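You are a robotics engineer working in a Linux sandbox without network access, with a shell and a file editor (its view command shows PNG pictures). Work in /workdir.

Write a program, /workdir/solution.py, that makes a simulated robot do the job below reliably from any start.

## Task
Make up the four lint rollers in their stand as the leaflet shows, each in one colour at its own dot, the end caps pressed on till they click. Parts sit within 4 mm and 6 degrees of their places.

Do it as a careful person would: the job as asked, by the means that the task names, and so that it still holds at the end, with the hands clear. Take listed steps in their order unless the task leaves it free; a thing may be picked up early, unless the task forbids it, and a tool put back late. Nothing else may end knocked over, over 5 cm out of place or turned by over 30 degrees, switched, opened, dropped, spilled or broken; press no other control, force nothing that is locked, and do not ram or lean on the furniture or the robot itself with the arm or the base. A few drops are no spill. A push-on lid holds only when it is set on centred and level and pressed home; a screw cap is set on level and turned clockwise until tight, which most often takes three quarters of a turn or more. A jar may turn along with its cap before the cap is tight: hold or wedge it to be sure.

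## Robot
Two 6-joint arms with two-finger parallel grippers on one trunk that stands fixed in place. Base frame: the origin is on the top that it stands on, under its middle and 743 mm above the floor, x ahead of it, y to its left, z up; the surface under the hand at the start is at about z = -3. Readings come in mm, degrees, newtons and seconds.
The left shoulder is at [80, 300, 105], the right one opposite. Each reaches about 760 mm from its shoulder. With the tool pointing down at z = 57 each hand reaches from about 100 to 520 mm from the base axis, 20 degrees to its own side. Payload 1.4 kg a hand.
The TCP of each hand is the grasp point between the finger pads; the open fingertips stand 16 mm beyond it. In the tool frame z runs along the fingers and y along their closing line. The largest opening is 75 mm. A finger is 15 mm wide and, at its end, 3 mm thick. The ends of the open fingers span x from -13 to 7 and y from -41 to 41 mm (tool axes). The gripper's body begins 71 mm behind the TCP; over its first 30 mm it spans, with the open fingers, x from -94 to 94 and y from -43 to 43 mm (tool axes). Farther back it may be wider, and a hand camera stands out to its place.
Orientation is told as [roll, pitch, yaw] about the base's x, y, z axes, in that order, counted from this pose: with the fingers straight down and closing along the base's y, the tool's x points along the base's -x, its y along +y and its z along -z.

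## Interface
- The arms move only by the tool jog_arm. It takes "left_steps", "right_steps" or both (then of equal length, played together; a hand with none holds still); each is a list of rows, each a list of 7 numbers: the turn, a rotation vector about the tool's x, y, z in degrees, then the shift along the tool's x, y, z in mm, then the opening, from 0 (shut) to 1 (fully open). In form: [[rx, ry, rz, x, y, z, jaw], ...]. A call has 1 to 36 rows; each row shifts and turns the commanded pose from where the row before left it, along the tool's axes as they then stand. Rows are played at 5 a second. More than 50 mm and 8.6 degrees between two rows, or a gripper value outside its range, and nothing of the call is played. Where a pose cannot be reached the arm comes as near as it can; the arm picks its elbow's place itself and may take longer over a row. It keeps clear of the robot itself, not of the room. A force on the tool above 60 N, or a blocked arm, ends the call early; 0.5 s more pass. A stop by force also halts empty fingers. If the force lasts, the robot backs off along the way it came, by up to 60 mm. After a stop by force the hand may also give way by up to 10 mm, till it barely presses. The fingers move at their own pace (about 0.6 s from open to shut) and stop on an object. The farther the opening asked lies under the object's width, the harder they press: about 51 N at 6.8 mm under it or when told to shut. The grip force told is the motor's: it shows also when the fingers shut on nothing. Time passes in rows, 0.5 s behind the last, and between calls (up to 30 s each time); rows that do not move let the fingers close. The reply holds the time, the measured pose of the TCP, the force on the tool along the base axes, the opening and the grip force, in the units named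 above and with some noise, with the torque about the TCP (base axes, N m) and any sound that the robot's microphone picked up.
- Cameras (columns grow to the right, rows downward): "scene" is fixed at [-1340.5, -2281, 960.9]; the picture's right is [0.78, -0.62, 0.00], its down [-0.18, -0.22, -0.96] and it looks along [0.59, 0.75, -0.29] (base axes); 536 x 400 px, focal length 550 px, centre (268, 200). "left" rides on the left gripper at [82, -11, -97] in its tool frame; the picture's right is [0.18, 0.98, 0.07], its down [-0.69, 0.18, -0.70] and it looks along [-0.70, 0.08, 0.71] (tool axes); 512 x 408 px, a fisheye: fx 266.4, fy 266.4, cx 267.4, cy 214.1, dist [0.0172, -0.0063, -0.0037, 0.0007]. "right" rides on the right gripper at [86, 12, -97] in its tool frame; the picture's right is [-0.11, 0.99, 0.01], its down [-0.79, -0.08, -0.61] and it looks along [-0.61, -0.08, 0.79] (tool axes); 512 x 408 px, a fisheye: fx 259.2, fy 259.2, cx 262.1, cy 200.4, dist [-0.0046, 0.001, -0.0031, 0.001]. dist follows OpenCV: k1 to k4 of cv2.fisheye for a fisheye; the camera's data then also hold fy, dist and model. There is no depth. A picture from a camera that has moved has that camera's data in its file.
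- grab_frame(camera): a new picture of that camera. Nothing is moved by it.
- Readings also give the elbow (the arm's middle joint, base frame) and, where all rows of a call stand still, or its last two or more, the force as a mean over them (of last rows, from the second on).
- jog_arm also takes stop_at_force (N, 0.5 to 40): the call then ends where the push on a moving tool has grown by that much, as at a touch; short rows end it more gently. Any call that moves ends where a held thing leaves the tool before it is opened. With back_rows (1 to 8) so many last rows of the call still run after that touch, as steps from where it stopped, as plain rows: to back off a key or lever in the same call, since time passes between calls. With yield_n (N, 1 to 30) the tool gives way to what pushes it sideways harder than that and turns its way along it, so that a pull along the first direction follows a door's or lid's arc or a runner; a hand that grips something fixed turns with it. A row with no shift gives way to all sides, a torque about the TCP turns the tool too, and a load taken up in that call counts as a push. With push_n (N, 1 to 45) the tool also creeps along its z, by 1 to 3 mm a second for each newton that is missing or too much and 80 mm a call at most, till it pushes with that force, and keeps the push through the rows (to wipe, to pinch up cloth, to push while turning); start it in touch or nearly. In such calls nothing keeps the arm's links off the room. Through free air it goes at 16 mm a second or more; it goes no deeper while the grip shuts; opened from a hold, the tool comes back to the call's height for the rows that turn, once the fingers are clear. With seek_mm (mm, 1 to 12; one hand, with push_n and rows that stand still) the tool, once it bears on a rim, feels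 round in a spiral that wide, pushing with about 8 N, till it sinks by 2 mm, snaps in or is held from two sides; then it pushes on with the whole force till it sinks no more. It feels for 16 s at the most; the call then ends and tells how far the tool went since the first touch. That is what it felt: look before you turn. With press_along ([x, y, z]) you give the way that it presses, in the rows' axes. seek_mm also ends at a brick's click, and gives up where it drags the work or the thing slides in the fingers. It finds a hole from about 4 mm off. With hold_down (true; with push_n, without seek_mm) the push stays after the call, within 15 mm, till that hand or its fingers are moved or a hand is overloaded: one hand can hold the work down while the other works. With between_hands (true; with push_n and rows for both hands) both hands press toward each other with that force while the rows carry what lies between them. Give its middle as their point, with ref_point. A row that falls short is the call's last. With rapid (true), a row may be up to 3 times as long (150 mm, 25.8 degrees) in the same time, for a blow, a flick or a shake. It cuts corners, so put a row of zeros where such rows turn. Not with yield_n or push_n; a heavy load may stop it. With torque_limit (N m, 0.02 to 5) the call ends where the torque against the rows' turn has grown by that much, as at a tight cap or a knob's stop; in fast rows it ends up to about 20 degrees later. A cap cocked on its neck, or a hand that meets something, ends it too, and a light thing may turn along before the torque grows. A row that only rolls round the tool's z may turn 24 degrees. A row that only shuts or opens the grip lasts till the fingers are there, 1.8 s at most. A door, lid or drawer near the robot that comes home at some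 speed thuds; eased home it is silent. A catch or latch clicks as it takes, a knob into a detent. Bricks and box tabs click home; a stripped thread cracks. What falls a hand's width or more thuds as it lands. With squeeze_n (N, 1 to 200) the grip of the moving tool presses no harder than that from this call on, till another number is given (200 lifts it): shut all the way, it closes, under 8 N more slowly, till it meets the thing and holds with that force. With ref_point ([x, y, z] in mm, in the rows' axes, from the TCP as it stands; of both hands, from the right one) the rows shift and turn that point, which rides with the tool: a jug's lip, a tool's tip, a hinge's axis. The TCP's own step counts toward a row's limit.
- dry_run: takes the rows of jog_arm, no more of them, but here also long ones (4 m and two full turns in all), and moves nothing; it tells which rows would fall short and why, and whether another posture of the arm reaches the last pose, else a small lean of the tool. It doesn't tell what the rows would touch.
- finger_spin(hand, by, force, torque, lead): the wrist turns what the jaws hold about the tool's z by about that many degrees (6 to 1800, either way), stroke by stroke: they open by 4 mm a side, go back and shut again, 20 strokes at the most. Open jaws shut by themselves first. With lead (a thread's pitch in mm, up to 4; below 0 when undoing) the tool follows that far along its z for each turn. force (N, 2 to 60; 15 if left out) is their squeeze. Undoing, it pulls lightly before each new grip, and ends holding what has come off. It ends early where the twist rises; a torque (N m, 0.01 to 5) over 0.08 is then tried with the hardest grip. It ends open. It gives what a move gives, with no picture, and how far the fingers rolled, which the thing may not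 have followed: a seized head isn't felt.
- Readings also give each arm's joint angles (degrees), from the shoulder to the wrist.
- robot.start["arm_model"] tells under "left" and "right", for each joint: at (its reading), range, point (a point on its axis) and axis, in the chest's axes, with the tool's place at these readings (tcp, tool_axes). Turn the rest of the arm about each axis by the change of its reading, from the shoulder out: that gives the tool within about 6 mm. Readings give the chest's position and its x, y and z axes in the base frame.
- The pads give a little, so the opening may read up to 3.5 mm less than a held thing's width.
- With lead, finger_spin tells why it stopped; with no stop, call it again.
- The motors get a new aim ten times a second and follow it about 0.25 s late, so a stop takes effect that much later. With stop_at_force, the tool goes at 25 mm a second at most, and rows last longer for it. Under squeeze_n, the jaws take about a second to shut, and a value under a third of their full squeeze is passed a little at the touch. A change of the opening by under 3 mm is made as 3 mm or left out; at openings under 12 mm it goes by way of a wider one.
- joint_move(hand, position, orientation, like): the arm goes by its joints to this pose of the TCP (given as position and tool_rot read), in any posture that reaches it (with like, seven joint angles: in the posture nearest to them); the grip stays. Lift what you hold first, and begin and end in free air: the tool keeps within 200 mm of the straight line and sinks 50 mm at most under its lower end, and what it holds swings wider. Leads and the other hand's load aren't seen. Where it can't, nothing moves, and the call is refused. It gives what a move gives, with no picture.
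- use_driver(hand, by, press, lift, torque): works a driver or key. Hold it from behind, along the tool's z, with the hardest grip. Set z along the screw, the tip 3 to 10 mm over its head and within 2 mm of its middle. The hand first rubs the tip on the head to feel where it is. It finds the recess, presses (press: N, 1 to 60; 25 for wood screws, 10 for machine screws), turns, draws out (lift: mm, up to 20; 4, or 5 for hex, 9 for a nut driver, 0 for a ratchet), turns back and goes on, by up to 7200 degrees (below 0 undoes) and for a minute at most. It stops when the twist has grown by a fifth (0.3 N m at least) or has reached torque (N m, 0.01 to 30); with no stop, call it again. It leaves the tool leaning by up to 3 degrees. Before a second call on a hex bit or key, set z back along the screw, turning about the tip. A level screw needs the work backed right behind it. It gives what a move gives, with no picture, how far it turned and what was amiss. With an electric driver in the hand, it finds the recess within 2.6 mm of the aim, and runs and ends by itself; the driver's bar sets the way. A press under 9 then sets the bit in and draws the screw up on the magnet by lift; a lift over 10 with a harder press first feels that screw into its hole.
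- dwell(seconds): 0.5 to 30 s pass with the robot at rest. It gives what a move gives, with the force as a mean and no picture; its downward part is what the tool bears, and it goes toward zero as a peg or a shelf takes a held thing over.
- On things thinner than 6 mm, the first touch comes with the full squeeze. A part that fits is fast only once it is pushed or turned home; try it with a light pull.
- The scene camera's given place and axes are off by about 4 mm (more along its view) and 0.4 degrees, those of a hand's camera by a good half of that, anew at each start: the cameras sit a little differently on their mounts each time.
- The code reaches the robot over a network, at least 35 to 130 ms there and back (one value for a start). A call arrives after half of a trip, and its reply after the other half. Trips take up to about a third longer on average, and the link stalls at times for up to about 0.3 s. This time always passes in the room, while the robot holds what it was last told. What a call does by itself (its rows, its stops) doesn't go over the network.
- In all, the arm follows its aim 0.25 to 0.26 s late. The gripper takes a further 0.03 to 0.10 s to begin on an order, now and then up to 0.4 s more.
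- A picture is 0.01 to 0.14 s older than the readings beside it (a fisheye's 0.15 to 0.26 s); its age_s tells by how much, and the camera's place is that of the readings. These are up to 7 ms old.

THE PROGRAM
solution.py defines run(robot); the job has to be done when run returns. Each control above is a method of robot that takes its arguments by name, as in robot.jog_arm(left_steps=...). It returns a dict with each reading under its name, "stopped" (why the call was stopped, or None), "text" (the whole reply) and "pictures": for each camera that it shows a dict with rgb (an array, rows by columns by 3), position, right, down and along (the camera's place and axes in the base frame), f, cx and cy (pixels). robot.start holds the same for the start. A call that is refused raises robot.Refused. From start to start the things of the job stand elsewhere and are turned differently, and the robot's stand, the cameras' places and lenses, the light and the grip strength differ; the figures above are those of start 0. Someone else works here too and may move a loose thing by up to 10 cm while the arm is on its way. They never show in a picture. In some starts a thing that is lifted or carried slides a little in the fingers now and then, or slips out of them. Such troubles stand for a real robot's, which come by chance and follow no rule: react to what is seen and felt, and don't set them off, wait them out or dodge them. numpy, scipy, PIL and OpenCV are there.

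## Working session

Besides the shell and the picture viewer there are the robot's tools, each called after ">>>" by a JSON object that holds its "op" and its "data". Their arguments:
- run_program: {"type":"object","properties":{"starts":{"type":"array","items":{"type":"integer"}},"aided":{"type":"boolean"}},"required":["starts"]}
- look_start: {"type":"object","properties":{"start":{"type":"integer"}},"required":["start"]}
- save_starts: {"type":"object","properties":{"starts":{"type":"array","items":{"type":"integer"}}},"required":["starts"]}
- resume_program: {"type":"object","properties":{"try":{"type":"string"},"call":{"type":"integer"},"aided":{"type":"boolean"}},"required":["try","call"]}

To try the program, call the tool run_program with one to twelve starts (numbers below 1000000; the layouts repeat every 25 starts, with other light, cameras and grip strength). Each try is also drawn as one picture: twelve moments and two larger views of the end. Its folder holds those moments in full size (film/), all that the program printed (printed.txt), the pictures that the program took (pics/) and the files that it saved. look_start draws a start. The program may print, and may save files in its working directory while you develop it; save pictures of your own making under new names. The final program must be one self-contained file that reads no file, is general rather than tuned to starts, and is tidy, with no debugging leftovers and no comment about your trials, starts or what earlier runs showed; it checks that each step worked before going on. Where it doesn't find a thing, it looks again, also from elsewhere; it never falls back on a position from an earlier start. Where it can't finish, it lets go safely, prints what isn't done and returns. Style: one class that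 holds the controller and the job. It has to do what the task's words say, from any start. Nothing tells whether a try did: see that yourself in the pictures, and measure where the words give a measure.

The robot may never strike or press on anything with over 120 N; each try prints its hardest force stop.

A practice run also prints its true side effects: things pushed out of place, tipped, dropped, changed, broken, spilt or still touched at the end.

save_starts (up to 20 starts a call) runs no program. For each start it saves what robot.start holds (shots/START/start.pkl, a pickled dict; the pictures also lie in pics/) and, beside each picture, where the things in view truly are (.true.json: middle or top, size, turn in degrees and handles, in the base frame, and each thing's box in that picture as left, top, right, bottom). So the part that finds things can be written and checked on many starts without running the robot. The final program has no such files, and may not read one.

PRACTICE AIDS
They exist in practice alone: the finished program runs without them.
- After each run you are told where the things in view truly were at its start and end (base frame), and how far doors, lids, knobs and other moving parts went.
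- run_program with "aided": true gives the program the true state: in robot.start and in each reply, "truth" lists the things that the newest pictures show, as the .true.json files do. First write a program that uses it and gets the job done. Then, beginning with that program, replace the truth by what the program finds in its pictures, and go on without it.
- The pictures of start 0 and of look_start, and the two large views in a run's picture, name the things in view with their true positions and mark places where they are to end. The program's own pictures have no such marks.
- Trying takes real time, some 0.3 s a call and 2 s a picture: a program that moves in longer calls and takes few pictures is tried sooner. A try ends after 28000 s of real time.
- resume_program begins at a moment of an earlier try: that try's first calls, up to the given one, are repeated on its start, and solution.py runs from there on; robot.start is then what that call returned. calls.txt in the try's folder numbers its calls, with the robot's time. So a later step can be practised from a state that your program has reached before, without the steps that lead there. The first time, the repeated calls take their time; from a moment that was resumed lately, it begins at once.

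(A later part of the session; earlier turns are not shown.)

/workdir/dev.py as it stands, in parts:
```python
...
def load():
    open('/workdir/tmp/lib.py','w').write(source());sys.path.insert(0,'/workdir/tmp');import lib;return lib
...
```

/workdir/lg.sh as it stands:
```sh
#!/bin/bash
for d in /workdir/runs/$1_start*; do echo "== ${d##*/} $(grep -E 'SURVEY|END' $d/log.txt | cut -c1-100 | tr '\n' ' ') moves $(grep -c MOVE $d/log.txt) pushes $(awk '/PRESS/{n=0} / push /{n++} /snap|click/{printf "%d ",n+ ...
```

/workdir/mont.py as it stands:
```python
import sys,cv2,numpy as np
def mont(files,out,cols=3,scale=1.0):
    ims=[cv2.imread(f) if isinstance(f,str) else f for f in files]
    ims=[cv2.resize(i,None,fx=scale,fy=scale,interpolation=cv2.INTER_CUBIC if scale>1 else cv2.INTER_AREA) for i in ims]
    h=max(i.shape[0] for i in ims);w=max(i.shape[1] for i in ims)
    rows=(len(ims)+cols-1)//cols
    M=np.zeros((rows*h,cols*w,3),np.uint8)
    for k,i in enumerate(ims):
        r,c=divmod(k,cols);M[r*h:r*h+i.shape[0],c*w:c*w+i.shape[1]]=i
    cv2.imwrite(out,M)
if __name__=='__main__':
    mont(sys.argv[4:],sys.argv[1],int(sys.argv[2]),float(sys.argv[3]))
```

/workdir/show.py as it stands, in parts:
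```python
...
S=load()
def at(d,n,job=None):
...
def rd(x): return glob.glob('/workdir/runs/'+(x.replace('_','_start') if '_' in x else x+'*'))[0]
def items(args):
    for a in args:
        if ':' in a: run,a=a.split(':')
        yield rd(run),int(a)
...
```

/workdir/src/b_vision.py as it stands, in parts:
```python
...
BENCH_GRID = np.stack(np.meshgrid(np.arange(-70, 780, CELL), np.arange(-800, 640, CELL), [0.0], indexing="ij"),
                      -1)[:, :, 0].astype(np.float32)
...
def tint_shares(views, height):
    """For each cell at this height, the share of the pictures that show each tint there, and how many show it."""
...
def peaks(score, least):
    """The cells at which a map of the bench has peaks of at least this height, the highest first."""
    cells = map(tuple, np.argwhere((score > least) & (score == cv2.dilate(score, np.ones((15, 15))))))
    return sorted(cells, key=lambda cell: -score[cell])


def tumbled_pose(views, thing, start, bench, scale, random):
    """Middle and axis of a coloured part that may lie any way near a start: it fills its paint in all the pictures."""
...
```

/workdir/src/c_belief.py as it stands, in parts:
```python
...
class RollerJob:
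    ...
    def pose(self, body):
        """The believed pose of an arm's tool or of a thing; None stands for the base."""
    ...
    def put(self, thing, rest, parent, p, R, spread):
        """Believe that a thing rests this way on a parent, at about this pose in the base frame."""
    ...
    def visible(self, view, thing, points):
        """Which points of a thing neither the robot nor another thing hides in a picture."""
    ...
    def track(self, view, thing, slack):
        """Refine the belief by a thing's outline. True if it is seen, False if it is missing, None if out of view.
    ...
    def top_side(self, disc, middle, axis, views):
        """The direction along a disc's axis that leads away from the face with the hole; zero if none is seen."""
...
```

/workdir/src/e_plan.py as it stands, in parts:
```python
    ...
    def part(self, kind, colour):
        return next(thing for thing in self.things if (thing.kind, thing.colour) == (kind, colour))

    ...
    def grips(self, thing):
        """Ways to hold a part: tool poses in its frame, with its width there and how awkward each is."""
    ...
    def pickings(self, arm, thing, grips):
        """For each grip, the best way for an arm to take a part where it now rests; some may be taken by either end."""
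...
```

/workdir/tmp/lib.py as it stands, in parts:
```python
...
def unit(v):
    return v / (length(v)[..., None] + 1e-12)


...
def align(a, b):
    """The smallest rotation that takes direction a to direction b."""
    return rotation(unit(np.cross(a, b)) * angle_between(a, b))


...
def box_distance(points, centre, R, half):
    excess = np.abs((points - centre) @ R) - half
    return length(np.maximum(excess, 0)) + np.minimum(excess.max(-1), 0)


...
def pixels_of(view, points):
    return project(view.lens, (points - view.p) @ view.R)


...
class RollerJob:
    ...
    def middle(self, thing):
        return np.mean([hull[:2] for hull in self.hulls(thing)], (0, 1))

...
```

```bash
cd /workdir && ./lg.sh 031 40 | grep -v 'held thing left'
```

```text
== 031_start25 80 SURVEY bench -2.3 scale 1.033 missing [] 1225 END real=2243  moves 29 pushes 6 6 5 7 
243 FOUND ('ohandle', 'lying', ([ 309., -469.,   27.]), ([0.99, 0.16, 0.  ]))
256 DROP ohandle [ 346. -480.  155.]
267 FOUND ('ohandle', 'lying', ([ 420., -548.,   19.]), ([ 0.99,  0.15, -0.01]))
445 FOUND ('bring', 'standing', ([ 342., -127.,    5.]), ([ 0., -0.,  1.]))
767 FOUND ('grefill3', 'standing', ([334., 119.,  53.]), ([ 0., -0.,  1.]))
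918 DROP rcap [ 399. -110.  350.]
929 FOUND ('rcap', 'standing', ([ 363., -220.,    8.]), ([-0., -0.,  1.]))
940 DROP gcap [ 411. -193.   29.]
953 FOUND ('gcap', 'standing', ([ 415., -192.,    8.]), ([-0., -0.,  1.]))
1138 DROP ocap [396. -35. 180.]
1150 FOUND ('ocap', 'standing', ([408., -33.,   8.]), ([-0.,  0.,  1.]))
== 031_start27 77 SURVEY bench -0.8 scale 1.021 missing [] 1101 END real=2021  moves 25 pushes 7 6 4 3 
210 DROP bhandle [325. -64. 281.]
222 FOUND ('bhandle', 'lying', ([ 233., -129.,   26.]), ([-0.97, -0.26,  0.01]))
276 FOUND ('bring', 'standing', ([507.,  -2.,   5.]), ([ 0., -0.,  1.]))
353 SETBACK the red ring is not where it was ['pick_up']
368 FOUND ('rring', 'standing', ([376., -76.,   5.]), ([-0., -0.,  1.]))
757 DROP grefill0 [495. 185.  69.]
== 031_start31 120 SURVEY bench -2.8 scale 0.950 missing [] 1226 END real=2375  moves 22 pushes 12 12 5 6 6 4 
120 FOUND ('bstand', 'standing', ([ 181., -184.,   20.]), ([0., 0., 1.]))
124 FOUND slide 103.0 103.0 [18.  0.  0.] [-0.  0. -0.] 18.0 0.0
129 FOUND slide 103.0 103.0 [18.  0.  0.] [-0.  0. -0.] 18.0 0.0
153 FOUND slide 127.0 157.0 [  0. -12.   0.] [-0.  3.  0.] 15.0 15.0
186 FOUND ('bstand', 'standing', ([ 205., -168.,   20.]), ([ 0., -0.,  1.]))
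987 SETBACK the red cap did not click ['press_on', 'press_on']
1012 SETBACK the red cap did not click ['press_on', 'press_on']
== 031_start41 76 SURVEY bench -8.7 scale 0.946 missing [] 2001 END real=3424  moves 39 pushes 3 5 
263 SETBACK the right arm finds no free way ['pick_up', 'travel']
362 DROP gring [192. -22. 288.]
376 FOUND ('gring', 'standing', ([260., -38.,   5.]), ([0., 0., 1.]))
388 DROP bring [ 357. -137.   21.]
400 FOUND ('bring', 'standing', ([ 359., -135.,    5.]), ([ 0., -0.,  1.]))
892 DROP ocap [ 346. -157.  224.]
909 FOUND ('ocap', 'lying', ([ 312., -174.,    8.]), ([ 0.  ,  0.03, -1.  ]))
973 DROP gcap [ 476. -113.   16.]
984 FOUND ('gcap', 'standing', ([ 478., -111.,    8.]), ([-0.,  0.,  1.]))
1001 DROP rcap [291. 130. 332.]
1080 FOUND ('rcap', None)
1089 FOUND ('rcap', 'lying', ([ 452., -581.,   13.]), ([ 0.25, -0.15,  0.95]))
1155 SETBACK the red cap is not where it was ['pick_up']
1336 SETBACK the red cap does not go on ['set_down', 'engage']
1352 SETBACK the red cap is not where it was ['pick_up']
1542 SETBACK the red cap does not go on ['set_down', 'engage']
1730 SETBACK the red cap does not go on ['set_down', 'engage']
1918 SETBACK the red cap does not go on ['set_down', 'engage']
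1934 SETBACK the red cap is not where it was ['pick_up']
1955 FOUND ('rcap', 'lying', ([ 447., -590.,   14.]), ([0.51, 0.07, 0.86]))
1960 SETBACK the red cap is not where it was ['pick_up']
1966 SETBACK the red cap is not where it was ['pick_up']
1974 SETBACK the red cap is not where it was ['pick_up']
1980 SETBACK the red cap is not where it was ['pick_up']
1988 SETBACK the red cap is not where it was ['pick_up']
    if s.n>CAP: raise ValueError('call cap')
ValueError: call cap
== 031_start42 77 SURVEY bench -4.0 scale 0.909 missing [] 1517 END real=2824  moves 28 pushes 8 8 7 7 
323 DROP rring [402.  40.  27.]
336 FOUND ('rring', 'standing', ([404.,  43.,   4.]), ([ 0., -0.,  1.]))
787 FOUND ('rcap', 'standing', ([602., 430.,   7.]), ([ 0., -0.,  1.]))
980 SETBACK the red cap does not go on ['set_down', 'engage']
1179 SETBACK the red cap does not go on ['set_down', 'engage']
1215 FOUND ('rcap', 'standing', ([595., 202.,   7.]), ([-0., -0.,  1.]))
1342 DROP bcap [466. -74. 126.]
1361 FOUND ('bcap', 'lying', ([472., -77.,   7.]), ([ 0.01,  0.01, -1.  ]))
== 031_start56 77 SURVEY bench -1.8 scale 0.946 missing [] 1126 END real=2070  moves 25 pushes 3 6 4 5 
88 FOUND slide 102.0 146.0 [18.  0.  0.] [21.  3.  0.] 18.0 12.0
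325 SETBACK the green ring is not where it was ['pick_up']
830 FOUND ('grefill1', 'standing', ([339., -57.,  48.]), ([-0., -0.,  1.]))
917 FOUND ('gcap', 'standing', ([ 368., -169.,    8.]), ([-0., -0.,  1.]))
```

```bash
cd /workdir && awk '$1>=765 && $1<=835' runs/031_start42/log.txt | cut -c1-170; cat t74.py; sed -n '/^def shows_hole/,/^def /p' src/b_vision.py
```

```text
765   look left seen 5 missed ('| held', True) [ 8.09  0.07 17.86] [-0.58 -0.01 -0.81]
767   !! jog_arm heard: thud stopped in row 12 (left hand): the held thing left the tool; the commanded pose is now the measured one
769 SETBACK stopped in row 12 (left hand): the held thing left the tool; the commanded pose is now the measured one ['carry_out', 'carry_out', 'set_down', 'travel', 'driv
772   look left seen 12 missed
775   look left seen 6 missed
778   look left seen 11 missed
781   look left seen 1 missed
784   look left seen 1 missed
787   look left seen 0 missed
787 FOUND ('rcap', 'standing', array([602., 430.,   7.]), array([ 0., -0.,  1.]))
787 MOVE t=1084 real=1346 rcap left ('cap', 'red') merit 4.4 lean 35 h 20 slide 0 [602. 430.  -4.] [-52.  12. -15.  63.  19.  25.]
792   look left seen 1 missed
793    glide [589.2 426.6  27.5] err [-0.4  1.8  0.5] F [-5.8, -1.2, -0.5]
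795   look left seen 1 missed
796    glide [597.  428.4  16. ] err [0.7 1.1 0.4] F [-4.5, -0.4, 0.2]
797    glide [597.  428.4  16. ] err [-0.5 -0.2 -0.2] F [5.7, 0.4, 1.1]
798  jaws [ 0 30] 38.1 27.6
799    glide [596.4 428.2  61.7] err [-0.1  0.  -0.5] F [-0.3, -0.2, -3.6]
801   look left seen 1 missed ('| held', True) [ 6.64 -0.08 18.26] [-0.59  0.01 -0.81]
805   look left seen 10 missed ('| held', True) [ 6.83  0.05 17.77] [-0.58  0.01 -0.81]
806    glide [269.8 -41.3 228.2] err [-0.1 -0.3  0.5] F [3.7, -1.8, 2.3]
808   look left seen 9 missed ('| held', True) [ 6.74  0.04 17.8 ] [-0.58  0.01 -0.81]
809   look right seen 17 missed ('| held', True) [ 6.69  0.05 17.92] [-0.58  0.01 -0.81]
810    glide [273.8 -40.8 230.2] err [-2.  -1.   0.9] F [-2.9, 3.1, -3.5]
811    glide [269.8 -41.2 222.2] err [2.3 0.6 0.1] F [1.9, -2.3, 3.2]
811     over mouth 3.1 [2.37 0.68]
812    glide [273.8 -40.8 230.2] err [-1.9 -0.9  1.1] F [-2.7, 2.9, -2.4]
813    glide [268.6 -41.5 222.2] err [ 2.3  1.4 -0.7] F [2.4, -1.9, 2.1]
813     over mouth 2.3 [1.24 1.05]
814    glide [273.8 -40.8 230.2] err [-2.5 -0.6  0.5] F [-1.9, 2.2, -3.3]
815    glide [268.  -42.  222.2] err [ 2.3  0.2 -0.2] F [2.7, -3.1, 2.0]
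815     over mouth 2.8 [ 0.53 -0.56]
815     over mouth 2.8 [ 0.53 -0.56]
816    glide [270.2 -41.8 213.9] err [ 2.2 -2.8  6.6] F [1.7, -1.7, 3.7]
816     over mouth 1.4 [ 3.03 -3.8 ]
817    glide [269.8 -41.1 228.2] err [-1.1 -0.4  0.1] F [-2.3, 2.4, -3.7]
819   look left seen 10 missed ('| held', True) [ 6.78  0.04 17.62] [-0.59  0.01 -0.81]
821   look left seen 9 missed ('| held', True) [ 6.79  0.04 17.62] [-0.58  0.01 -0.81]
822   look right seen 17 missed ('| held', True) [ 6.7   0.06 17.84] [-0.58  0.01 -0.81]
823    glide [274.2 -41.1 230.1] err [-0.5  0.5 -0.8] F [-3.3, 2.8, -3.9]
824    glide [270.2 -41.5 222.1] err [ 2.7  0.1 -0.8] F [2.4, -3.4, 2.8]
824     over mouth 2.2 [2.69 0.19]
825    glide [274.2 -41.1 230.1] err [-1.2 -0.8  1.6] F [-2.4, 2.0, -3.3]
826    glide [268.9 -41.6 222.1] err [ 1.8  0.1 -1. ] F [2.5, -3.1, 3.0]
826     over mouth 2.0 [0.37 0.02]
826     over mouth 2.0 [0.37 0.02]
827    glide [270.6 -41.5 213.8] err [ 1.9 -2.2  6.6] F [2.4, -2.9, 3.7]
827     over mouth 1.4 [ 2.6  -2.62]
828    glide [270.2 -41.5 228.1] err [0.  0.3 0.9] F [-1.5, 2.3, -3.9]
830   look left seen 9 missed ('| held', True) [ 6.73  0.05 17.66] [-0.59  0.01 -0.81]
832   look left seen 9 missed ('| held', True) [ 6.72  0.05 17.66] [-0.59  0.01 -0.81]
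833   look right seen 17 missed ('| held', True) [ 6.65  0.07 17.81] [-0.58  0.   -0.81]
834    glide [274.1 -40.9 230.1] err [-2.4 -0.8 -0.2] F [-3.0, 2.1, -3.8]
835    glide [270.2 -41.7 222.1] err [ 2.   0.4 -0.3] F [1.7, -2.7, 1.3]
835     over mouth 2.7 [ 2.09 -0.05]
"""t74.py run n0 x y z: crops of logged pictures nearest to a place"""
from show import *
d=rd(sys.argv[1]);P=np.array(sys.argv[3:6],float);c=[]
for f in sorted(glob.glob(d+'/v*.pkl')):
    n=int(f[-8:-4])
    if n<int(sys.argv[2]): continue
    st,h,pic=pickle.load(open(f,'rb'));R=np.column_stack([pic[k] for k in('right','down','along')]);u=S.project(pic,(P-pic['position'])@R)
    if 40<u[0]<470 and 30<u[1]<230: c.append((S.length(P-pic['position']),n,u,pic))
print(len(c));ims=[];W=int(os.environ.get('W',50))
for r,n,u,pic in sorted(c,key=lambda x:x[0])[:int(os.environ.get('N',12)):int(os.environ.get('ST',2))]:
    im=cv2.resize(cv2.getRectSubPix(pic['rgb'][...,::-1].copy(),(2*W,2*W),tuple(u)),(350,350),interpolation=cv2.INTER_CUBIC)[::-1,::-1].copy();cv2.putText(im,str(n),(5,20),0,0.7,(0,0,255),2);ims.append(im)
mont(ims,os.environ.get('O','tmp/a.png'),3,1)
def shows_hole(view, pixels):
    """Whether a grid of pixels on a part's face has a dark spot that is enclosed on all sides."""
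    brightness = sample(cv2.GaussianBlur(view.image.max(2), (0, 0), 0.8), pixels)
    sides = [np.rot90(np.maximum.accumulate(np.rot90(brightness, k)), -k) for k in range(4)]
    return (brightness < 0.7 * np.min(sides, 0)).any()


def round_blobs(view):
```

```bash
cd /workdir && cat > t87.py <<'E'
"""t87.py kind colour ref run:n...: crops round a thing, at its believed place in picture ref (0: each its own)"""
from show import *
ims=[];W=int(os.environ.get('W',50));ref=int(sys.argv[3])
for d,n in items(sys.argv[4:]):
    j,v=at(d,n);k=at(d,ref)[0] if ref and not j.part(*sys.argv[1:3]).rest else j;t=k.part(*sys.argv[1:3]);u=S.pixels_of(v,k.middle(t))
    f=min(glob.glob(d+'/v*.pkl'),key=lambda f:abs(int(f[-8:-4])-n));pic=pickle.load(open(f,'rb'))[2]
    side=j.top_side(j.part(*sys.argv[1:3]),k.middle(t),k.pose(t)[1][:,2],[v]) if t.kind in S.DISCS else 0
    print(n,u.round(),S.unit(v.p-k.middle(t)).round(2),side)
    im=cv2.resize(cv2.getRectSubPix(pic['rgb'][...,::-1].copy(),(2*W,2*W),tuple(u)),(350,350),interpolation=cv2.INTER_CUBIC);cv2.putText(im,str(n),(5,20),0,0.7,(0,255,255),2);ims.append(im)
mont(ims,os.environ.get('O','tmp/a.png'),min(4,len(ims)),1)
E
export OMP_NUM_THREADS=1; python t87.py cap red 792 031_42:781 784 787 792 795 801 808 809
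```

```text
781 [279. 223.] [-0.55 -0.67  0.5 ] [ 0. -0.  1.]
784 [253. 144.] [-0.74  0.32  0.59] [-0.  0. -1.]
787 [250. 147.] [-0.45 -0.67  0.58] [-0.  0. -1.]
792 [277. 157.] [-0.82 -0.31  0.49] [-0.  0. -1.]
795 [276. 176.] [-0.84 -0.33  0.43] [-0.  0. -1.]
801 [278. 192.] [-0.86 -0.35  0.37] [-0. -0. -1.]
808 [278. 194.] [-0.23  0.91  0.35] [-0. -0. -1.]
809 [282. 165.] [-0.79 -0.58  0.21] [0. 0. 0.]
```

View /workdir/tmp/a.png

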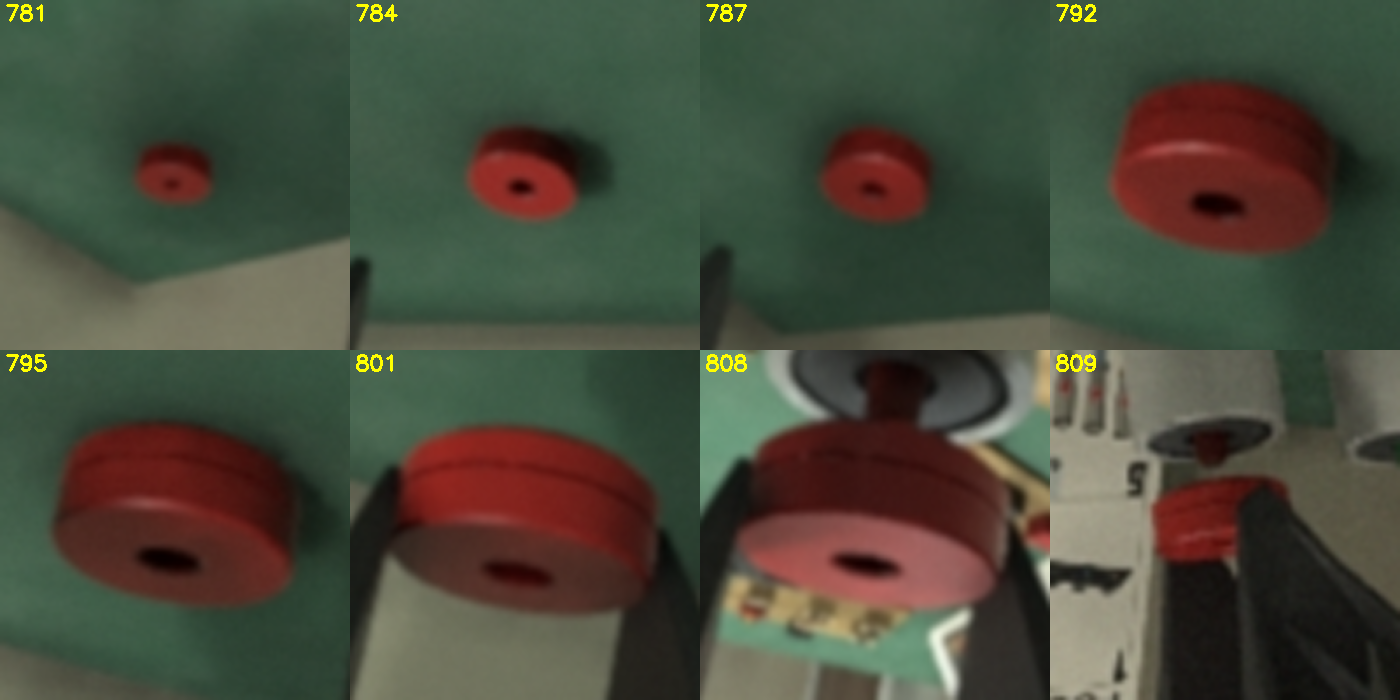

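View /workdir/runs/031_start41/film.png

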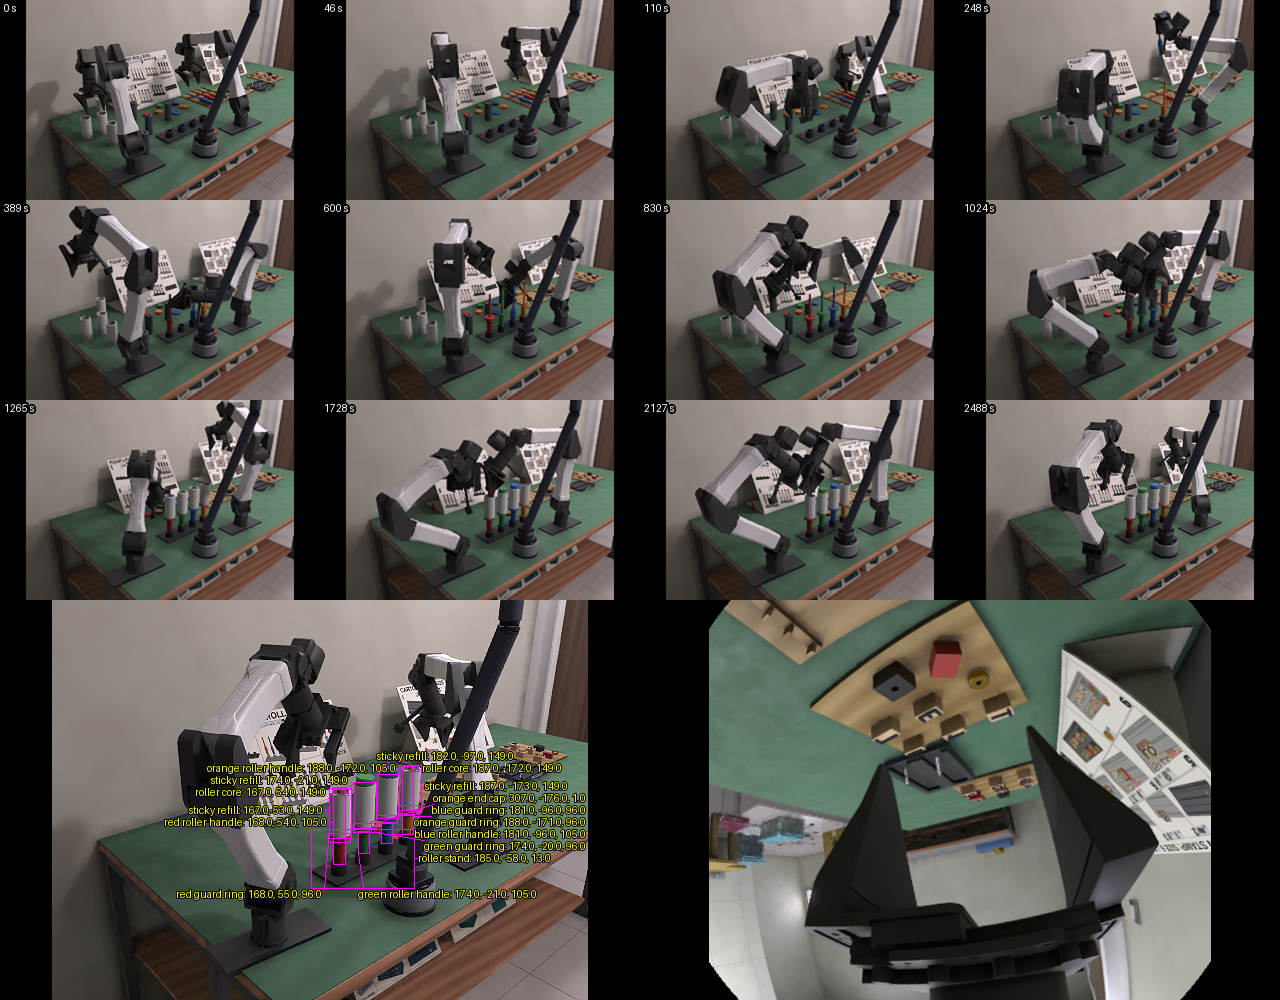

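```bash
cd /workdir && cat > t88.py <<'E'
"""top_side at the hover pictures of cap picks"""
from show import *
import re
for b in sys.argv[1:]:
  for d in sorted(glob.glob(f'/workdir/runs/{b}_start*')):
    o=[]
    for c,h,body in re.findall(r'MOVE t=\S+ real=\S+ (.)cap (\w+) .*\n((?:.*(?:look|glide).*\n)+)',open(d+'/log.txt').read()):
        s=''
        for n in re.findall(r'(\d+) +look '+h,body)[:2]:
            j,v=at(d,int(n));t=[t for t in j.things if t.kind=='cap' and t.colour[0]==c][0]
            if j.track(v,t,1): s+='%+d'%round(j.top_side(t,j.middle(t),j.pose(t)[1][:,2],[v])@j.pose(t)[1][:,2])
        o.append(s+('@'+n if '-' in s else ''))
    print(d[14:],*o,flush=True)
E
export OMP_NUM_THREADS=1; (timeout 500 python t88.py 026 028 > tmp/o1 & timeout 500 python t88.py 030 031 > tmp/o2; wait); cat tmp/o1 tmp/o2;  awk '$1>=995 && $1<=1100' runs/031_start41/log.txt | cut -c1-170 | grep -v glide
```

```text
026_start10 +1+1 +1+1 +1+1 +1+1
026_start11 +1+1 +1+1 +1+1 +1+1
026_start12 +1+1 +1+1 +1+1 +1+1
026_start13 +1+1  +1+1 +1+1 +1+1
026_start5 +1+1 +1+1 +1+1 +1+1
026_start7 +1+1 +1+1 +1+1 +1+1
026_start8 +1+1 +1+1 +1+1 +1+1
026_start9
028_start1 +1+1 +1+1 +1+1 +1+1
028_start14
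028_start15 +1+1 +1+1 +1+1 +1+1
028_start16 +1+1 +1+1 +1+1 +1+1
028_start17 +1+1 +1+1 +1+1 +1+1
028_start9 +1+1 +1+1 +1+1 +1+1    
030_start34 +1+1 +1+1 +1+1 +1+1 +1+1
030_start39 +1+1 +1+1 +1+1 +1+1 +1+1
030_start40 +1+1 +1+1 +1+1 +1+1
030_start43 +1+1 +1+1  +1+1 +1+1
030_start44 +1+1 +1+1 +1+1 +1+1
030_start6
031_start25 +1+1 +1+1 +1+1 +1+1 +1+1 +1+1 +1+1
031_start27 +1+1 +1+1 +1+1 +1+1
031_start31 +1+1 +1+1 +1+1 +1+1
031_start41 +1+1 +1+1 +1+1 +1+1 +1+1  +1+1  +1+1 +1 +1+1      
031_start42 +1+1 -1-1@795 -1-1@997 -1-1@1197 +1+1 +1+1 +1+1 +1+1 +1+1 +1+1
031_start56 +1+1 +1+1 +1+1 +1+1
995  jaws [ 0 30] 39.4 25.8
998   look left seen 3 missed ('| held', True) [ 8.45 -0.24 18.79] [-0.57  0.   -0.82]
1001 DROP rcap [291. 130. 332.]
1002   !! jog_arm heard: thud
1003 SETBACK the red cap has slipped out of the fingers ['carry_out', 'carry_out', 'set_down', 'travel', 'drive', 'set_jaws', 'set_jaws', 'play', 'play']
1007   look left seen 12 missed
1010   look left seen 10 missed
1014   look right seen 7 missed
1018   look left seen 7 missed
1021   look right seen 10 missed
1024   look left seen 12 missed
1029   look right seen 11 missed
1032   look right seen 14 missed
1035   look left seen 6 missed
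1038   look left seen 3 missed
1041   look left seen 1 missed
1045   look right seen 0 missed
1050   look right seen 4 missed
1053   look left seen 0 missed
1056   look left seen 0 missed
1062   look left seen 4 missed
1065   look right seen 5 missed
1068   look right seen 1 missed
1071   look left seen 11 missed
1074   look right seen 5 missed
1077   look right seen 0 missed
1080   look right seen 0 missed
1080 FOUND ('rcap', None)
1083   look right seen 2 missed
1086   look right seen 0 missed
1089   look right seen 0 missed
1089 FOUND ('rcap', 'lying', array([ 452., -581.,   13.]), array([ 0.25, -0.15,  0.95]))
1089 MOVE t=1528 real=1816 gcap left ('cap', 'green') merit 4.5 lean 35 h 20 slide 0 [ 477. -111.   -8.] [-65.  -4.   1.  61.  13.  19.]
1095   look left seen 1 missed
1098   look left seen 1 missed
1100  jaws [ 0 30] 39.7 26.8
```

```bash
cd /workdir && export OMP_NUM_THREADS=1; K=0.75 TOP=0 C=4 timeout 300 python show.py 031_41:1007 1010 1014 1018 1021 1024 1029 1032 1035 1038 1041 1045 1050 1053 1056 1062
```

```text
(no output)
```

View /workdir/tmp/a.png

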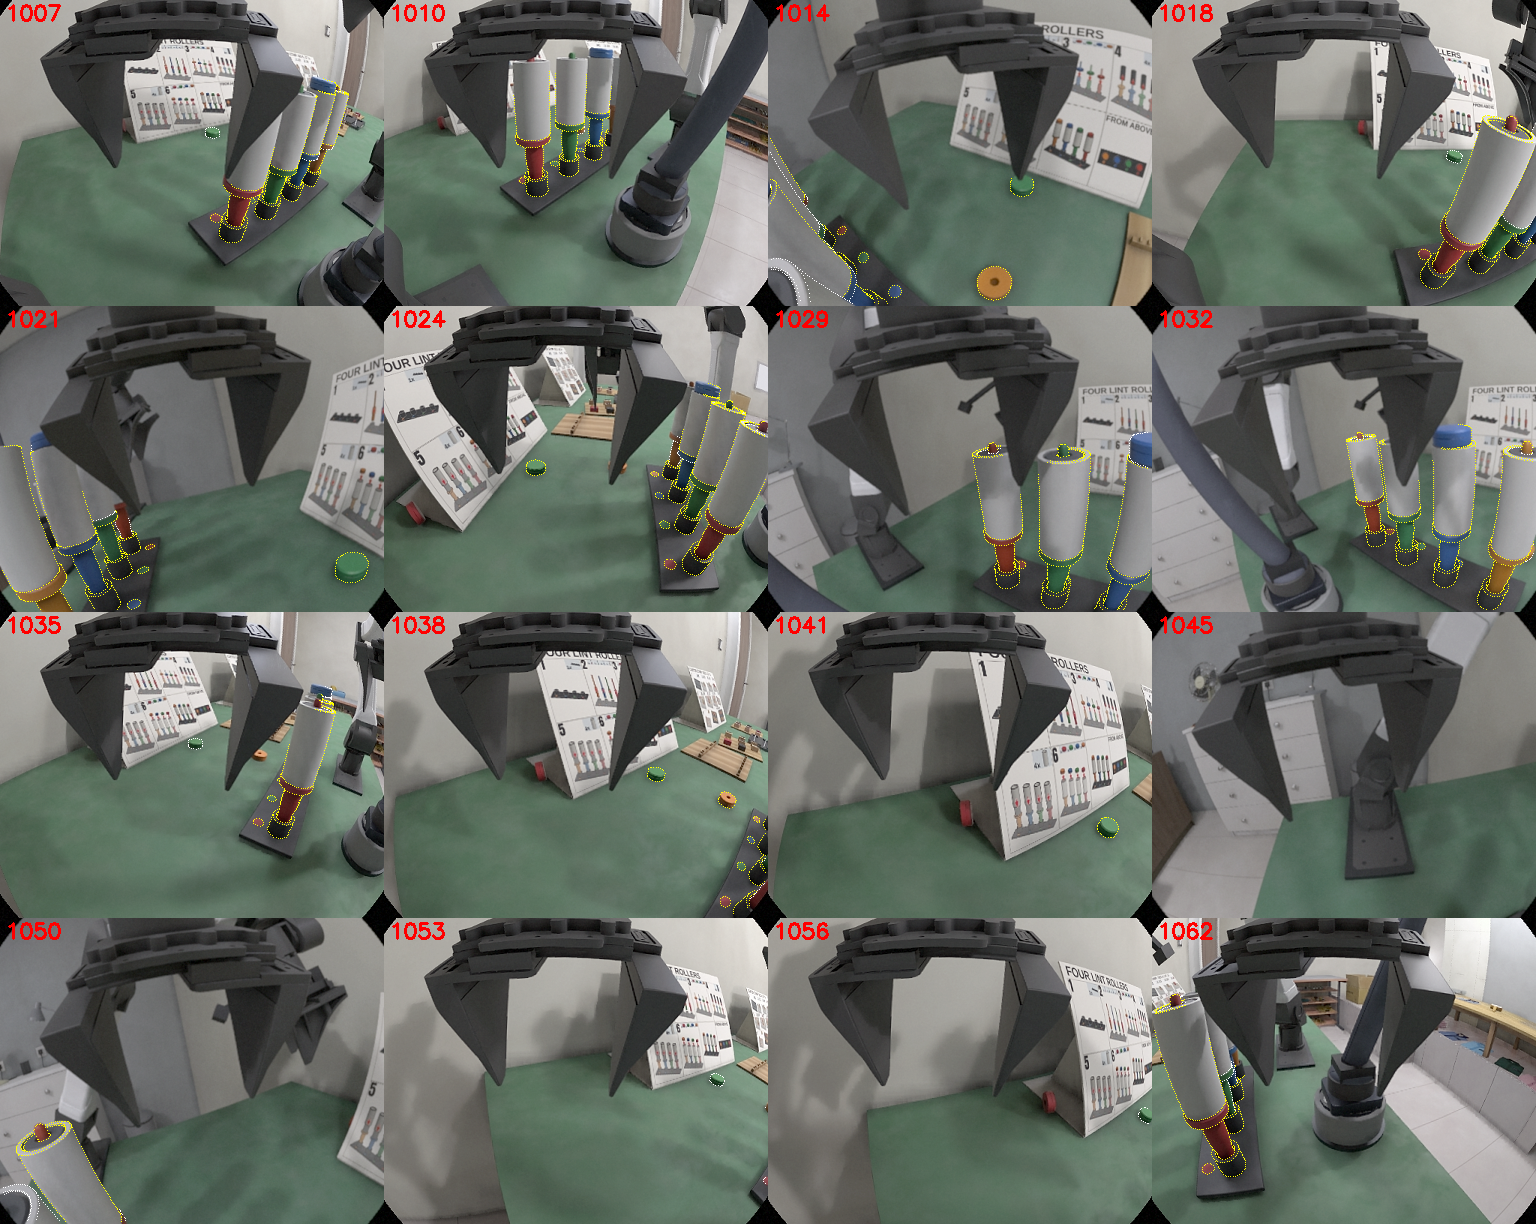

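```bash
cd /workdir && cat t78.py; sed -n '/^def tumbled_pose/,/^def /p;/^def leaflet_boxes/,/^def /p;/^def tint_shares/,/^def /p' src/b_vision.py; grep -n 'BENCH_GRID =\|^CELL' src/b_vision.py;  cat > t89.py <<'E'
from show import *
d=rd('031_41');vs=[at(d,n) for n in (1024,1038,1041,1056)];j=vs[-1][0];print([(b[0].round(),b[2].round()) for b in j.boxes]);t=j.part('cap','red');vs=[v for _,v in vs]
sh=cv2.GaussianBlur(S.tint_shares(vs,j.bench+15)[0]['red'],(0,0),5)
for c in S.peaks(sh,.3)[:4]:
    st=S.BENCH_GRID[c]+S.Z*(j.bench+15);print(st,sh[c],[at(d,n)[0].visible(v,t,st[None]) for n,v in zip((1024,1038,1041,1056),vs)])
    m,ax=S.tumbled_pose(vs,t,st,j.bench,j.scale,j.random);print(m,ax)
    if st[0]>500:
        j.put(t,'lying',None,m-ax*8,S.align(S.Z,ax),[1]*6);g=j.grips(t);print([np.max([p.merit for p in j.pickings(a,t,g)]) for a in j.arms.values()],[S.box_distance(m,*b) for b in j.boxes])
E
OMP_NUM_THREADS=1 timeout 300 python t89.py
```

```text
"""t78.py run n0 kind colour [count]: look for a thing in logged pictures, five at a time"""
from show import *
d=rd(sys.argv[1]);fs=[f for f in sorted(glob.glob(d+'/v*.pkl')) if int(f[-8:-4])>=int(sys.argv[2])][:int(sys.argv[5])]
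if os.environ.get('NS'): fs=[d+'/v%04d.pkl'%int(n) for n in os.environ['NS'].split(',')]
j=job(S,pickle.load(open(fs[0],'rb'))[0]);views=[]
c=[t for t in j.things if t.kind==sys.argv[3] and t.colour==sys.argv[4]];t=min(c,key=lambda t:(bool(t.rest),-t.missed))
conf=j.confirm
def confirm(th,rest,p,R,vs):
    r=conf(th,rest,p,R,vs)
    if os.environ.get('V'):
        keep=th.rest;th.rest=rest;print('    try',rest,p.round(),R[:,2],r,[round(float(f.support),2) for v in j.revisit(vs) for f in [j.fit_outline(v,th,0)] if f and f.share>.5]);th.rest=keep
    return r
j.confirm=confirm
for f in fs:
    st,h,pic=pickle.load(open(f,'rb'));j.take_reading(st['reading']);j.arms[h].slack=st['arms'][h].slack;j.robot=S.Record(grab_frame=lambda camera:{'pictures':{camera:pic}})
    t.rest=None
    for a in j.arms.values(): a.held=None
    views.append(j.look(j.arms[h]));t0=time.time();j.locate_missing(views[-5:])
    print(f[-8:-4],'%.1fs'%(time.time()-t0),*([t.rest,j.middle(t)-S.Z*j.bench,t.R[:,2]] if t.rest else []))
def tint_shares(views, height):
    """For each cell at this height, the share of the pictures that show each tint there, and how many show it."""
    counts = np.zeros((len(TINTS),) + BENCH_GRID.shape[:2], np.float32)
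    for view in views:
        pixels, seen = plan_view(view, height)
        counts += (sample(view.tints, pixels, cv2.INTER_NEAREST) == np.arange(len(TINTS))[:, None, None]) & seen
    total = counts.sum(0)
    return dict(zip(TINTS, counts / np.maximum(total, 1))), total


def peaks(score, least):
def tumbled_pose(views, thing, start, bench, scale, random):
    """Middle and axis of a coloured part that may lie any way near a start: it fills its paint in all the pictures."""
    profile = PROFILES[thing.kind] - [0, HEIGHT[thing.kind] / 2]
    heights = np.linspace(*np.sort(profile[:, 1])[[0, -1]], 2 + int(HEIGHT[thing.kind] / 30))
    radii = np.where(heights > GRIP_LENGTH - HEIGHT[thing.kind] / 2, ROD_RADIUS, RADIUS[thing.kind] - 1)
    spokes = turn(2, np.arange(0, 360, 18 if len(heights) == 2 else 60)) @ X
    points = np.vstack([spokes * (radius + grown) + Z * (height + grown * np.sign(height)) for grown in (-1, 4)
                        for radius, height in zip(radii, heights)]) * scale
    weights = np.repeat([2, -1], len(points) // 2) / len(points)
    masks = [cv2.GaussianBlur(np.where(view.room, view.paints == TINTS.index(thing.colour), 0.5), (0, 0), 1)
             for view in views]
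    poses = random.normal([*start, 0, 0, 0], [0, 0, 0, 1, 1, 1], (60, 6))
    for spread in np.geomspace(1, 0.04, 16):
        steps = spread * np.repeat([10 + heights[-1] / 4, 0.25], 3)
        trials = np.concatenate([poses, *random.normal(poses, steps, (600 // len(poses), *poses.shape))])
        trials[:, 3:] = axes = unit(trials[:, 3:])
        across = unit(np.cross(axes, Z))
        bodies = points @ np.stack([across, np.cross(axes, across), axes], 1)
        trials[:, 2] = np.maximum(trials[:, 2], bench - bodies[:, weights > 0, 2].min(1))
        fills = [sample(mask, pixels_of(view, bodies + trials[:, None, :3])) for view, mask in zip(views, masks)]
        score = (np.mean(fills, 0) @ weights - trials[:, 2] / 400).reshape(-1, len(poses))
        best = score.argmax(0) * len(poses) + np.arange(len(poses))
        poses = trials[best[np.argsort(-score.max(0))][:int(100 * spread)]]
    return poses[0, :3], poses[0, 3:]


def lying_handle(share, scale):
def leaflet_boxes(views, bench, tubes):
    """Boxes round the leaflets that lean back behind the work, from the straight edges where they meet the bench."""
    paper, bare = np.zeros((2,) + BENCH_GRID.shape[:2])
    for view in views:
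        pixels, seen = plan_view(view, bench)
        free = np.ones_like(view.room)
        for tube in tubes:
            rims = [tube + turn(2, np.arange(0, 360, 30)) @ [28, 0, height] for height in (0, 55, 110)]
            cv2.fillConvexPoly(free, cv2.convexHull(pixels_of(view, np.vstack(rims)).astype(np.int32)), 0)
        seen &= sample(free, pixels, cv2.INTER_NEAREST) > 0
        tints = sample(view.tints, pixels, cv2.INTER_NEAREST)
        paper += seen & (tints == TINTS.index("grey")) & (sample(view.image.mean(2), pixels) > 2 * view.dark)
        bare += seen & (tints == TINTS.index("bench"))
    bare, paper = bare > 0.25 * paper, paper > 4 * bare
    front = BENCH_GRID[paper & np.roll(paper, -3, 0) & ~np.roll(paper, 1, 0) & np.roll(bare, 4, 0)].astype(float)
    front = front[front[:, 0] > 330]
    boxes = []
    while len(front) > 25:
        normals = turn(2, np.arange(-35, 35.1, 0.5)) @ X
        depths = (normals @ front.T / 2).astype(int) + 400
        votes = np.array([np.convolve(np.bincount(row, minlength=1200), np.ones(3), "same") for row in depths])
        i, depth = np.unravel_index(votes.argmax(), votes.shape)
        if votes[i, depth] < 25:
            break
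        normal, along = normals[i], np.cross(Z, normals[i])
        on_line = front[np.abs(depths[i] - depth) <= 1]
        front = front[np.abs(depths[i] - depth) > 5]
        origin = normal * np.mean(on_line @ normal)
        spots = np.arange(-900, 700, 4.0)
        behind = origin + 12 * normal + spots[:, None] * along
        gaps = spots[sample(cv2.blur(bare.astype(np.float32), (5, 5)),
                            (behind - BENCH_GRID[0, 0])[:, 1::-1] / CELL) > 0.6]
        gaps = np.r_[spots[0], gaps, spots[-1]]
        for k in np.flatnonzero(np.histogram(on_line @ along, gaps)[0] >= 12):
            R = np.column_stack([normal, along, Z]) @ turn(1, 31)
            half = np.array([60, (gaps[k + 1] - gaps[k]) / 2, 175])
            boxes.append((origin + Z * bench + along * (gaps[k] + half[1]) + R @ (half * [1, 0, 1]), R, half))
    return boxes


8:CELL = 2.0
9:BENCH_GRID = np.stack(np.meshgrid(np.arange(-70, 780, CELL), np.arange(-800, 640, CELL), [0.0], indexing="ij"),
[(array([ 718., -730.,  110.]), array([ 60., 116., 175.])), (array([ 668., -102.,  110.]), array([ 60., 214., 175.])), (array([868., -34., 110.]), array([ 60., 798., 175.]))]
[122.   -16.     6.89] 0.92480904 [array([False]), array([False]), array([False]), array([False])]
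[153.65  22.23  10.42] [-0.86  0.5   0.04]
[ 448.   -556.      6.89] 0.7557874 [array([False]), array([False]), array([False]), array([False])]
[ 456.83 -596.12    2.35] [ 0.03  0.22 -0.98]
[602.   118.     6.89] 0.655252 [array([False]), array([False]), array([False]), array([False])]
[599.28 120.03  10.83] [ 0.29  0.95 -0.12]
[np.float64(-inf), np.float64(-inf)] [np.float64(740.6444952527255), np.float64(12.644495252725676), np.float64(115.58763594076926)]
[208.    62.     6.89] 0.33030438 [array([False]), array([False]), array([False]), array([False])]
[153.43  30.44  15.07] [ 0.65 -0.74  0.18]
```

```bash
cd /workdir && awk '$1>=60 && $1<=190' runs/031_start31/log.txt | cut -c1-150; awk '$1>=960 && $1<=1035' runs/031_start31/log.txt | cut -c1-150 | grep -E 'push|PRESS|SETB|!!|look'
```

```text
81   look right seen 8 missed
84   look left seen 8 missed
87   look left seen 7 missed
90   look left seen 2 missed
93   look right seen 12 missed
96   look left seen 3 missed
99   look left seen 3 missed
102   look left seen 2 missed
105   look left seen 11 missed
108   look right seen 16 missed
111   look right seen 7 missed
114   look left seen 14 missed
117   look left seen 8 missed
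120   look left seen 13 missed
120 FOUND ('bstand', 'standing', array([ 181., -184.,   20.]), array([0., 0., 1.]))
120 SURVEY bench -2.8 scale 0.950 missing []
124   look right seen 6 missed bstand
124 FOUND slide 103.0 103.0 [18.  0.  0.] [-0.  0. -0.] 18.0 0.0
129   look right seen 7 missed bstand
129 FOUND slide 103.0 103.0 [18.  0.  0.] [-0.  0. -0.] 18.0 0.0
132   look right seen 13 missed bstand
135   look left seen 11 missed
139   look left seen 10 missed
140    glide [ 199.7 -205.7   31.7] err [-2.5  0.7 -1.7] F [1.3, -4.4, 0.5]
141    glide [ 199.7 -205.7   31.7] err [-0.1  1.1 -1.5] F [2.5, -5.7, 0.9]
142  jaws [ 0 35] 35.5 34.1
143    glide [ 209.5 -203.7   31.7] err [-5.1 -1.3 -2. ] F [-0.5, 3.7, 0.7]
144  jaws [50.49] 50.7 0.2
145    glide [ 208.4 -204.3   76. ] err [-1.4 -0.9  0.6] F [-0.6, 0.8, -1.7]
146   look left seen 9 missed bstand
147   look right seen 0 missed
150   look left seen 9 missed bstand
153   look right seen 10 missed bstand
153 FOUND slide 127.0 157.0 [  0. -12.   0.] [-0.  3.  0.] 15.0 15.0
156   look right seen 12 missed bstand
159   look left seen 8 missed bstand
162   look right seen 13 missed bstand
165   look left seen 8 missed bstand
168   look right seen 9 missed
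173   look right seen 9 missed
176   look left seen 17 missed
183   look right seen 9 missed
186   look left seen 13 missed
186 FOUND ('bstand', 'standing', array([ 205., -168.,   20.]), array([ 0., -0.,  1.]))
186 MOVE t=271 real=279 rhandle right ('handle', 'orange') merit 2.4 lean 70 h 108 slide 0 [ 117. -467.   22.] [ 55. -47.  71.  -3.  -1.   0.]
190   look right seen 8 missed
961   look left seen 15 missed
962   look right seen 13 missed
962 PRESS red
966   look right seen 12 missed
969   look left seen 10 missed
970   look right seen 12 missed
973    push [ 206.  -280.1  224.6] [0.2, -0.9, 6.3] [0.1 0.3 1.6 2.7 0.4 0.2] 77.0
974    push [ 206.3 -281.5  223.8] [-0.2, 1.3, 10.2] [0.8 0.8 2.3 5.9 0.5 0.5] 80.0
975    push [ 205.4 -281.3  222.6] [-0.6, 0.1, 13.4] [ 0.5  1.2  3.   8.7 -0.2  0.4] 83.0
976    push [ 204.5 -280.5  220.6] [-0.4, 0.6, 16.0] [ 0.3  1.6  3.7 11.4 -0.4  0.4] 86.0
977    push [ 203.6 -279.6  218.9] [-0.9, -0.1, 17.3] [-0.2  2.1  4.3 12.1 -0.8 -0. ] 87.0
978    push [ 206.7 -280.7  218.4] [-2.0, 1.0, 19.3] [ 0.6  2.6  4.7 13.1 -0.3  0.4] 87.0
979    push [ 209.1 -279.   218.3] [-1.0, -1.0, 20.6] [ 0.1  2.8  5.4 13.7 -0.6  0.1] 87.0
980    push [ 215.9 -278.9  209.9] [1.5, 0.5, 18.4] [ 0.5  1.9  4.7 15.4 -0.5  0.5] 87.0
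981    push [ 217.2 -277.8  209.2] [0.6, 0.1, 20.6] [-0.   2.1  5.4 15.8 -0.9  0.2] 87.0
982    push [ 220.9 -278.   208.7] [1.4, 0.5, 21.8] [ 0.3  2.3  5.9 17.  -0.7  0.3] 87.0
983    push [ 214.4 -278.2  222.1] [2.0, -0.5, -1.9] [-1.3 -0.3 -0.8  1.9 -0.9 -0.7] 74.0
986   look left seen 10 missed
987   look right seen 13 missed
987 SETBACK the red cap did not click ['press_on', 'press_on']
987 PRESS red
991   look right seen 12 missed
994   look left seen 11 missed
995   look right seen 13 missed
998    push [ 205.7 -285.5  224.1] [0.1, -1.5, 5.3] [0.6 0.3 1.4 3.  1.3 0.7] 78.0
999    push [ 205.1 -286.6  223. ] [0.2, 0.3, 9.7] [0.8 0.7 2.2 5.8 1.7 0.8] 81.0
1000    push [ 203.6 -287.   221.6] [-0.6, -1.1, 11.2] [0.7 1.1 3.  8.3 1.7 0.9] 84.0
1001    push [ 203.4 -286.   220.5] [-0.8, 0.7, 15.1] [-0.   1.6  3.7 10.8  1.5  0.3] 86.0
1002    push [ 203.  -286.7  217.9] [-0.4, 0.0, 16.5] [ 0.   2.   4.2 11.9  1.7  0.3] 87.0
1003    push [ 206.9 -285.1  217.5] [-0.7, -1.1, 17.3] [-0.7  2.5  4.5 13.1  1.8 -0.5] 87.0
1004    push [ 213.1 -287.2  215.9] [0.4, 1.6, 17.0] [-0.1  2.4  4.6 14.7  2.6 -0.2] 87.0
1005    push [ 214.5 -288.9  209.5] [1.4, 1.0, 18.1] [ 0.2  2.1  4.6 15.1  2.4 -0. ] 87.0
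1006    push [ 217.5 -288.2  208.6] [0.7, 0.1, 20.4] [ 0.   2.4  5.  16.1  2.2  0.3] 87.0
1007    push [ 220.3 -288.7  207.8] [1.4, 1.2, 20.6] [ 0.   2.5  5.5 17.1  1.7  0.1] 87.0
1008    push [ 213.6 -285.5  221.4] [3.0, -0.3, -0.8] [ 0.5 -0.4 -0.8  2.   0.8  0.1] 75.0
1011   look left seen 11 missed
1012   look right seen 12 missed
1012 SETBACK the red cap did not click ['press_on', 'press_on']
1012 PRESS red
1017   look right seen 12 missed
1020   look left seen 10 missed
1021   look right seen 12 missed
1024    push [ 204.4 -277.5  225.7] [-0.4, 1.3, 6.4] [ 0.5  0.2  1.5  2.9 -0.4  0.2] 76.0
1025    push [ 202.9 -273.8  224.7] [0.3, -0.4, 8.9] [-1.2  0.6  2.4  5.9 -1.4 -0.6] 79.0
1026    push [ 201.4 -276.4  222.8] [0.0, 0.6, 11.1] [-1.1  0.9  3.3  8.7 -1.5 -1.1] 83.0
1027    push [ 202.  -279.5  221.7] [-0.4, 1.3, 14.1] [-0.1  1.4  4.  11.4 -1.9 -0.5] 85.0
1028   !! jog_arm heard: snap
1028    push [ 202.6 -282.3  217.8] [-1.0, -1.3, 15.4] [ 1.   2.   4.  13.7 -2.7  0.8] 87.0
1029    push [ 206.6 -277.3  225.8] [-0.8, 2.0, 2.4] [-0.6  0.1  0.1  0.2 -1.  -0.3] 72.0
1032   look left seen 9 missed
1033   look right seen 12 missed
```

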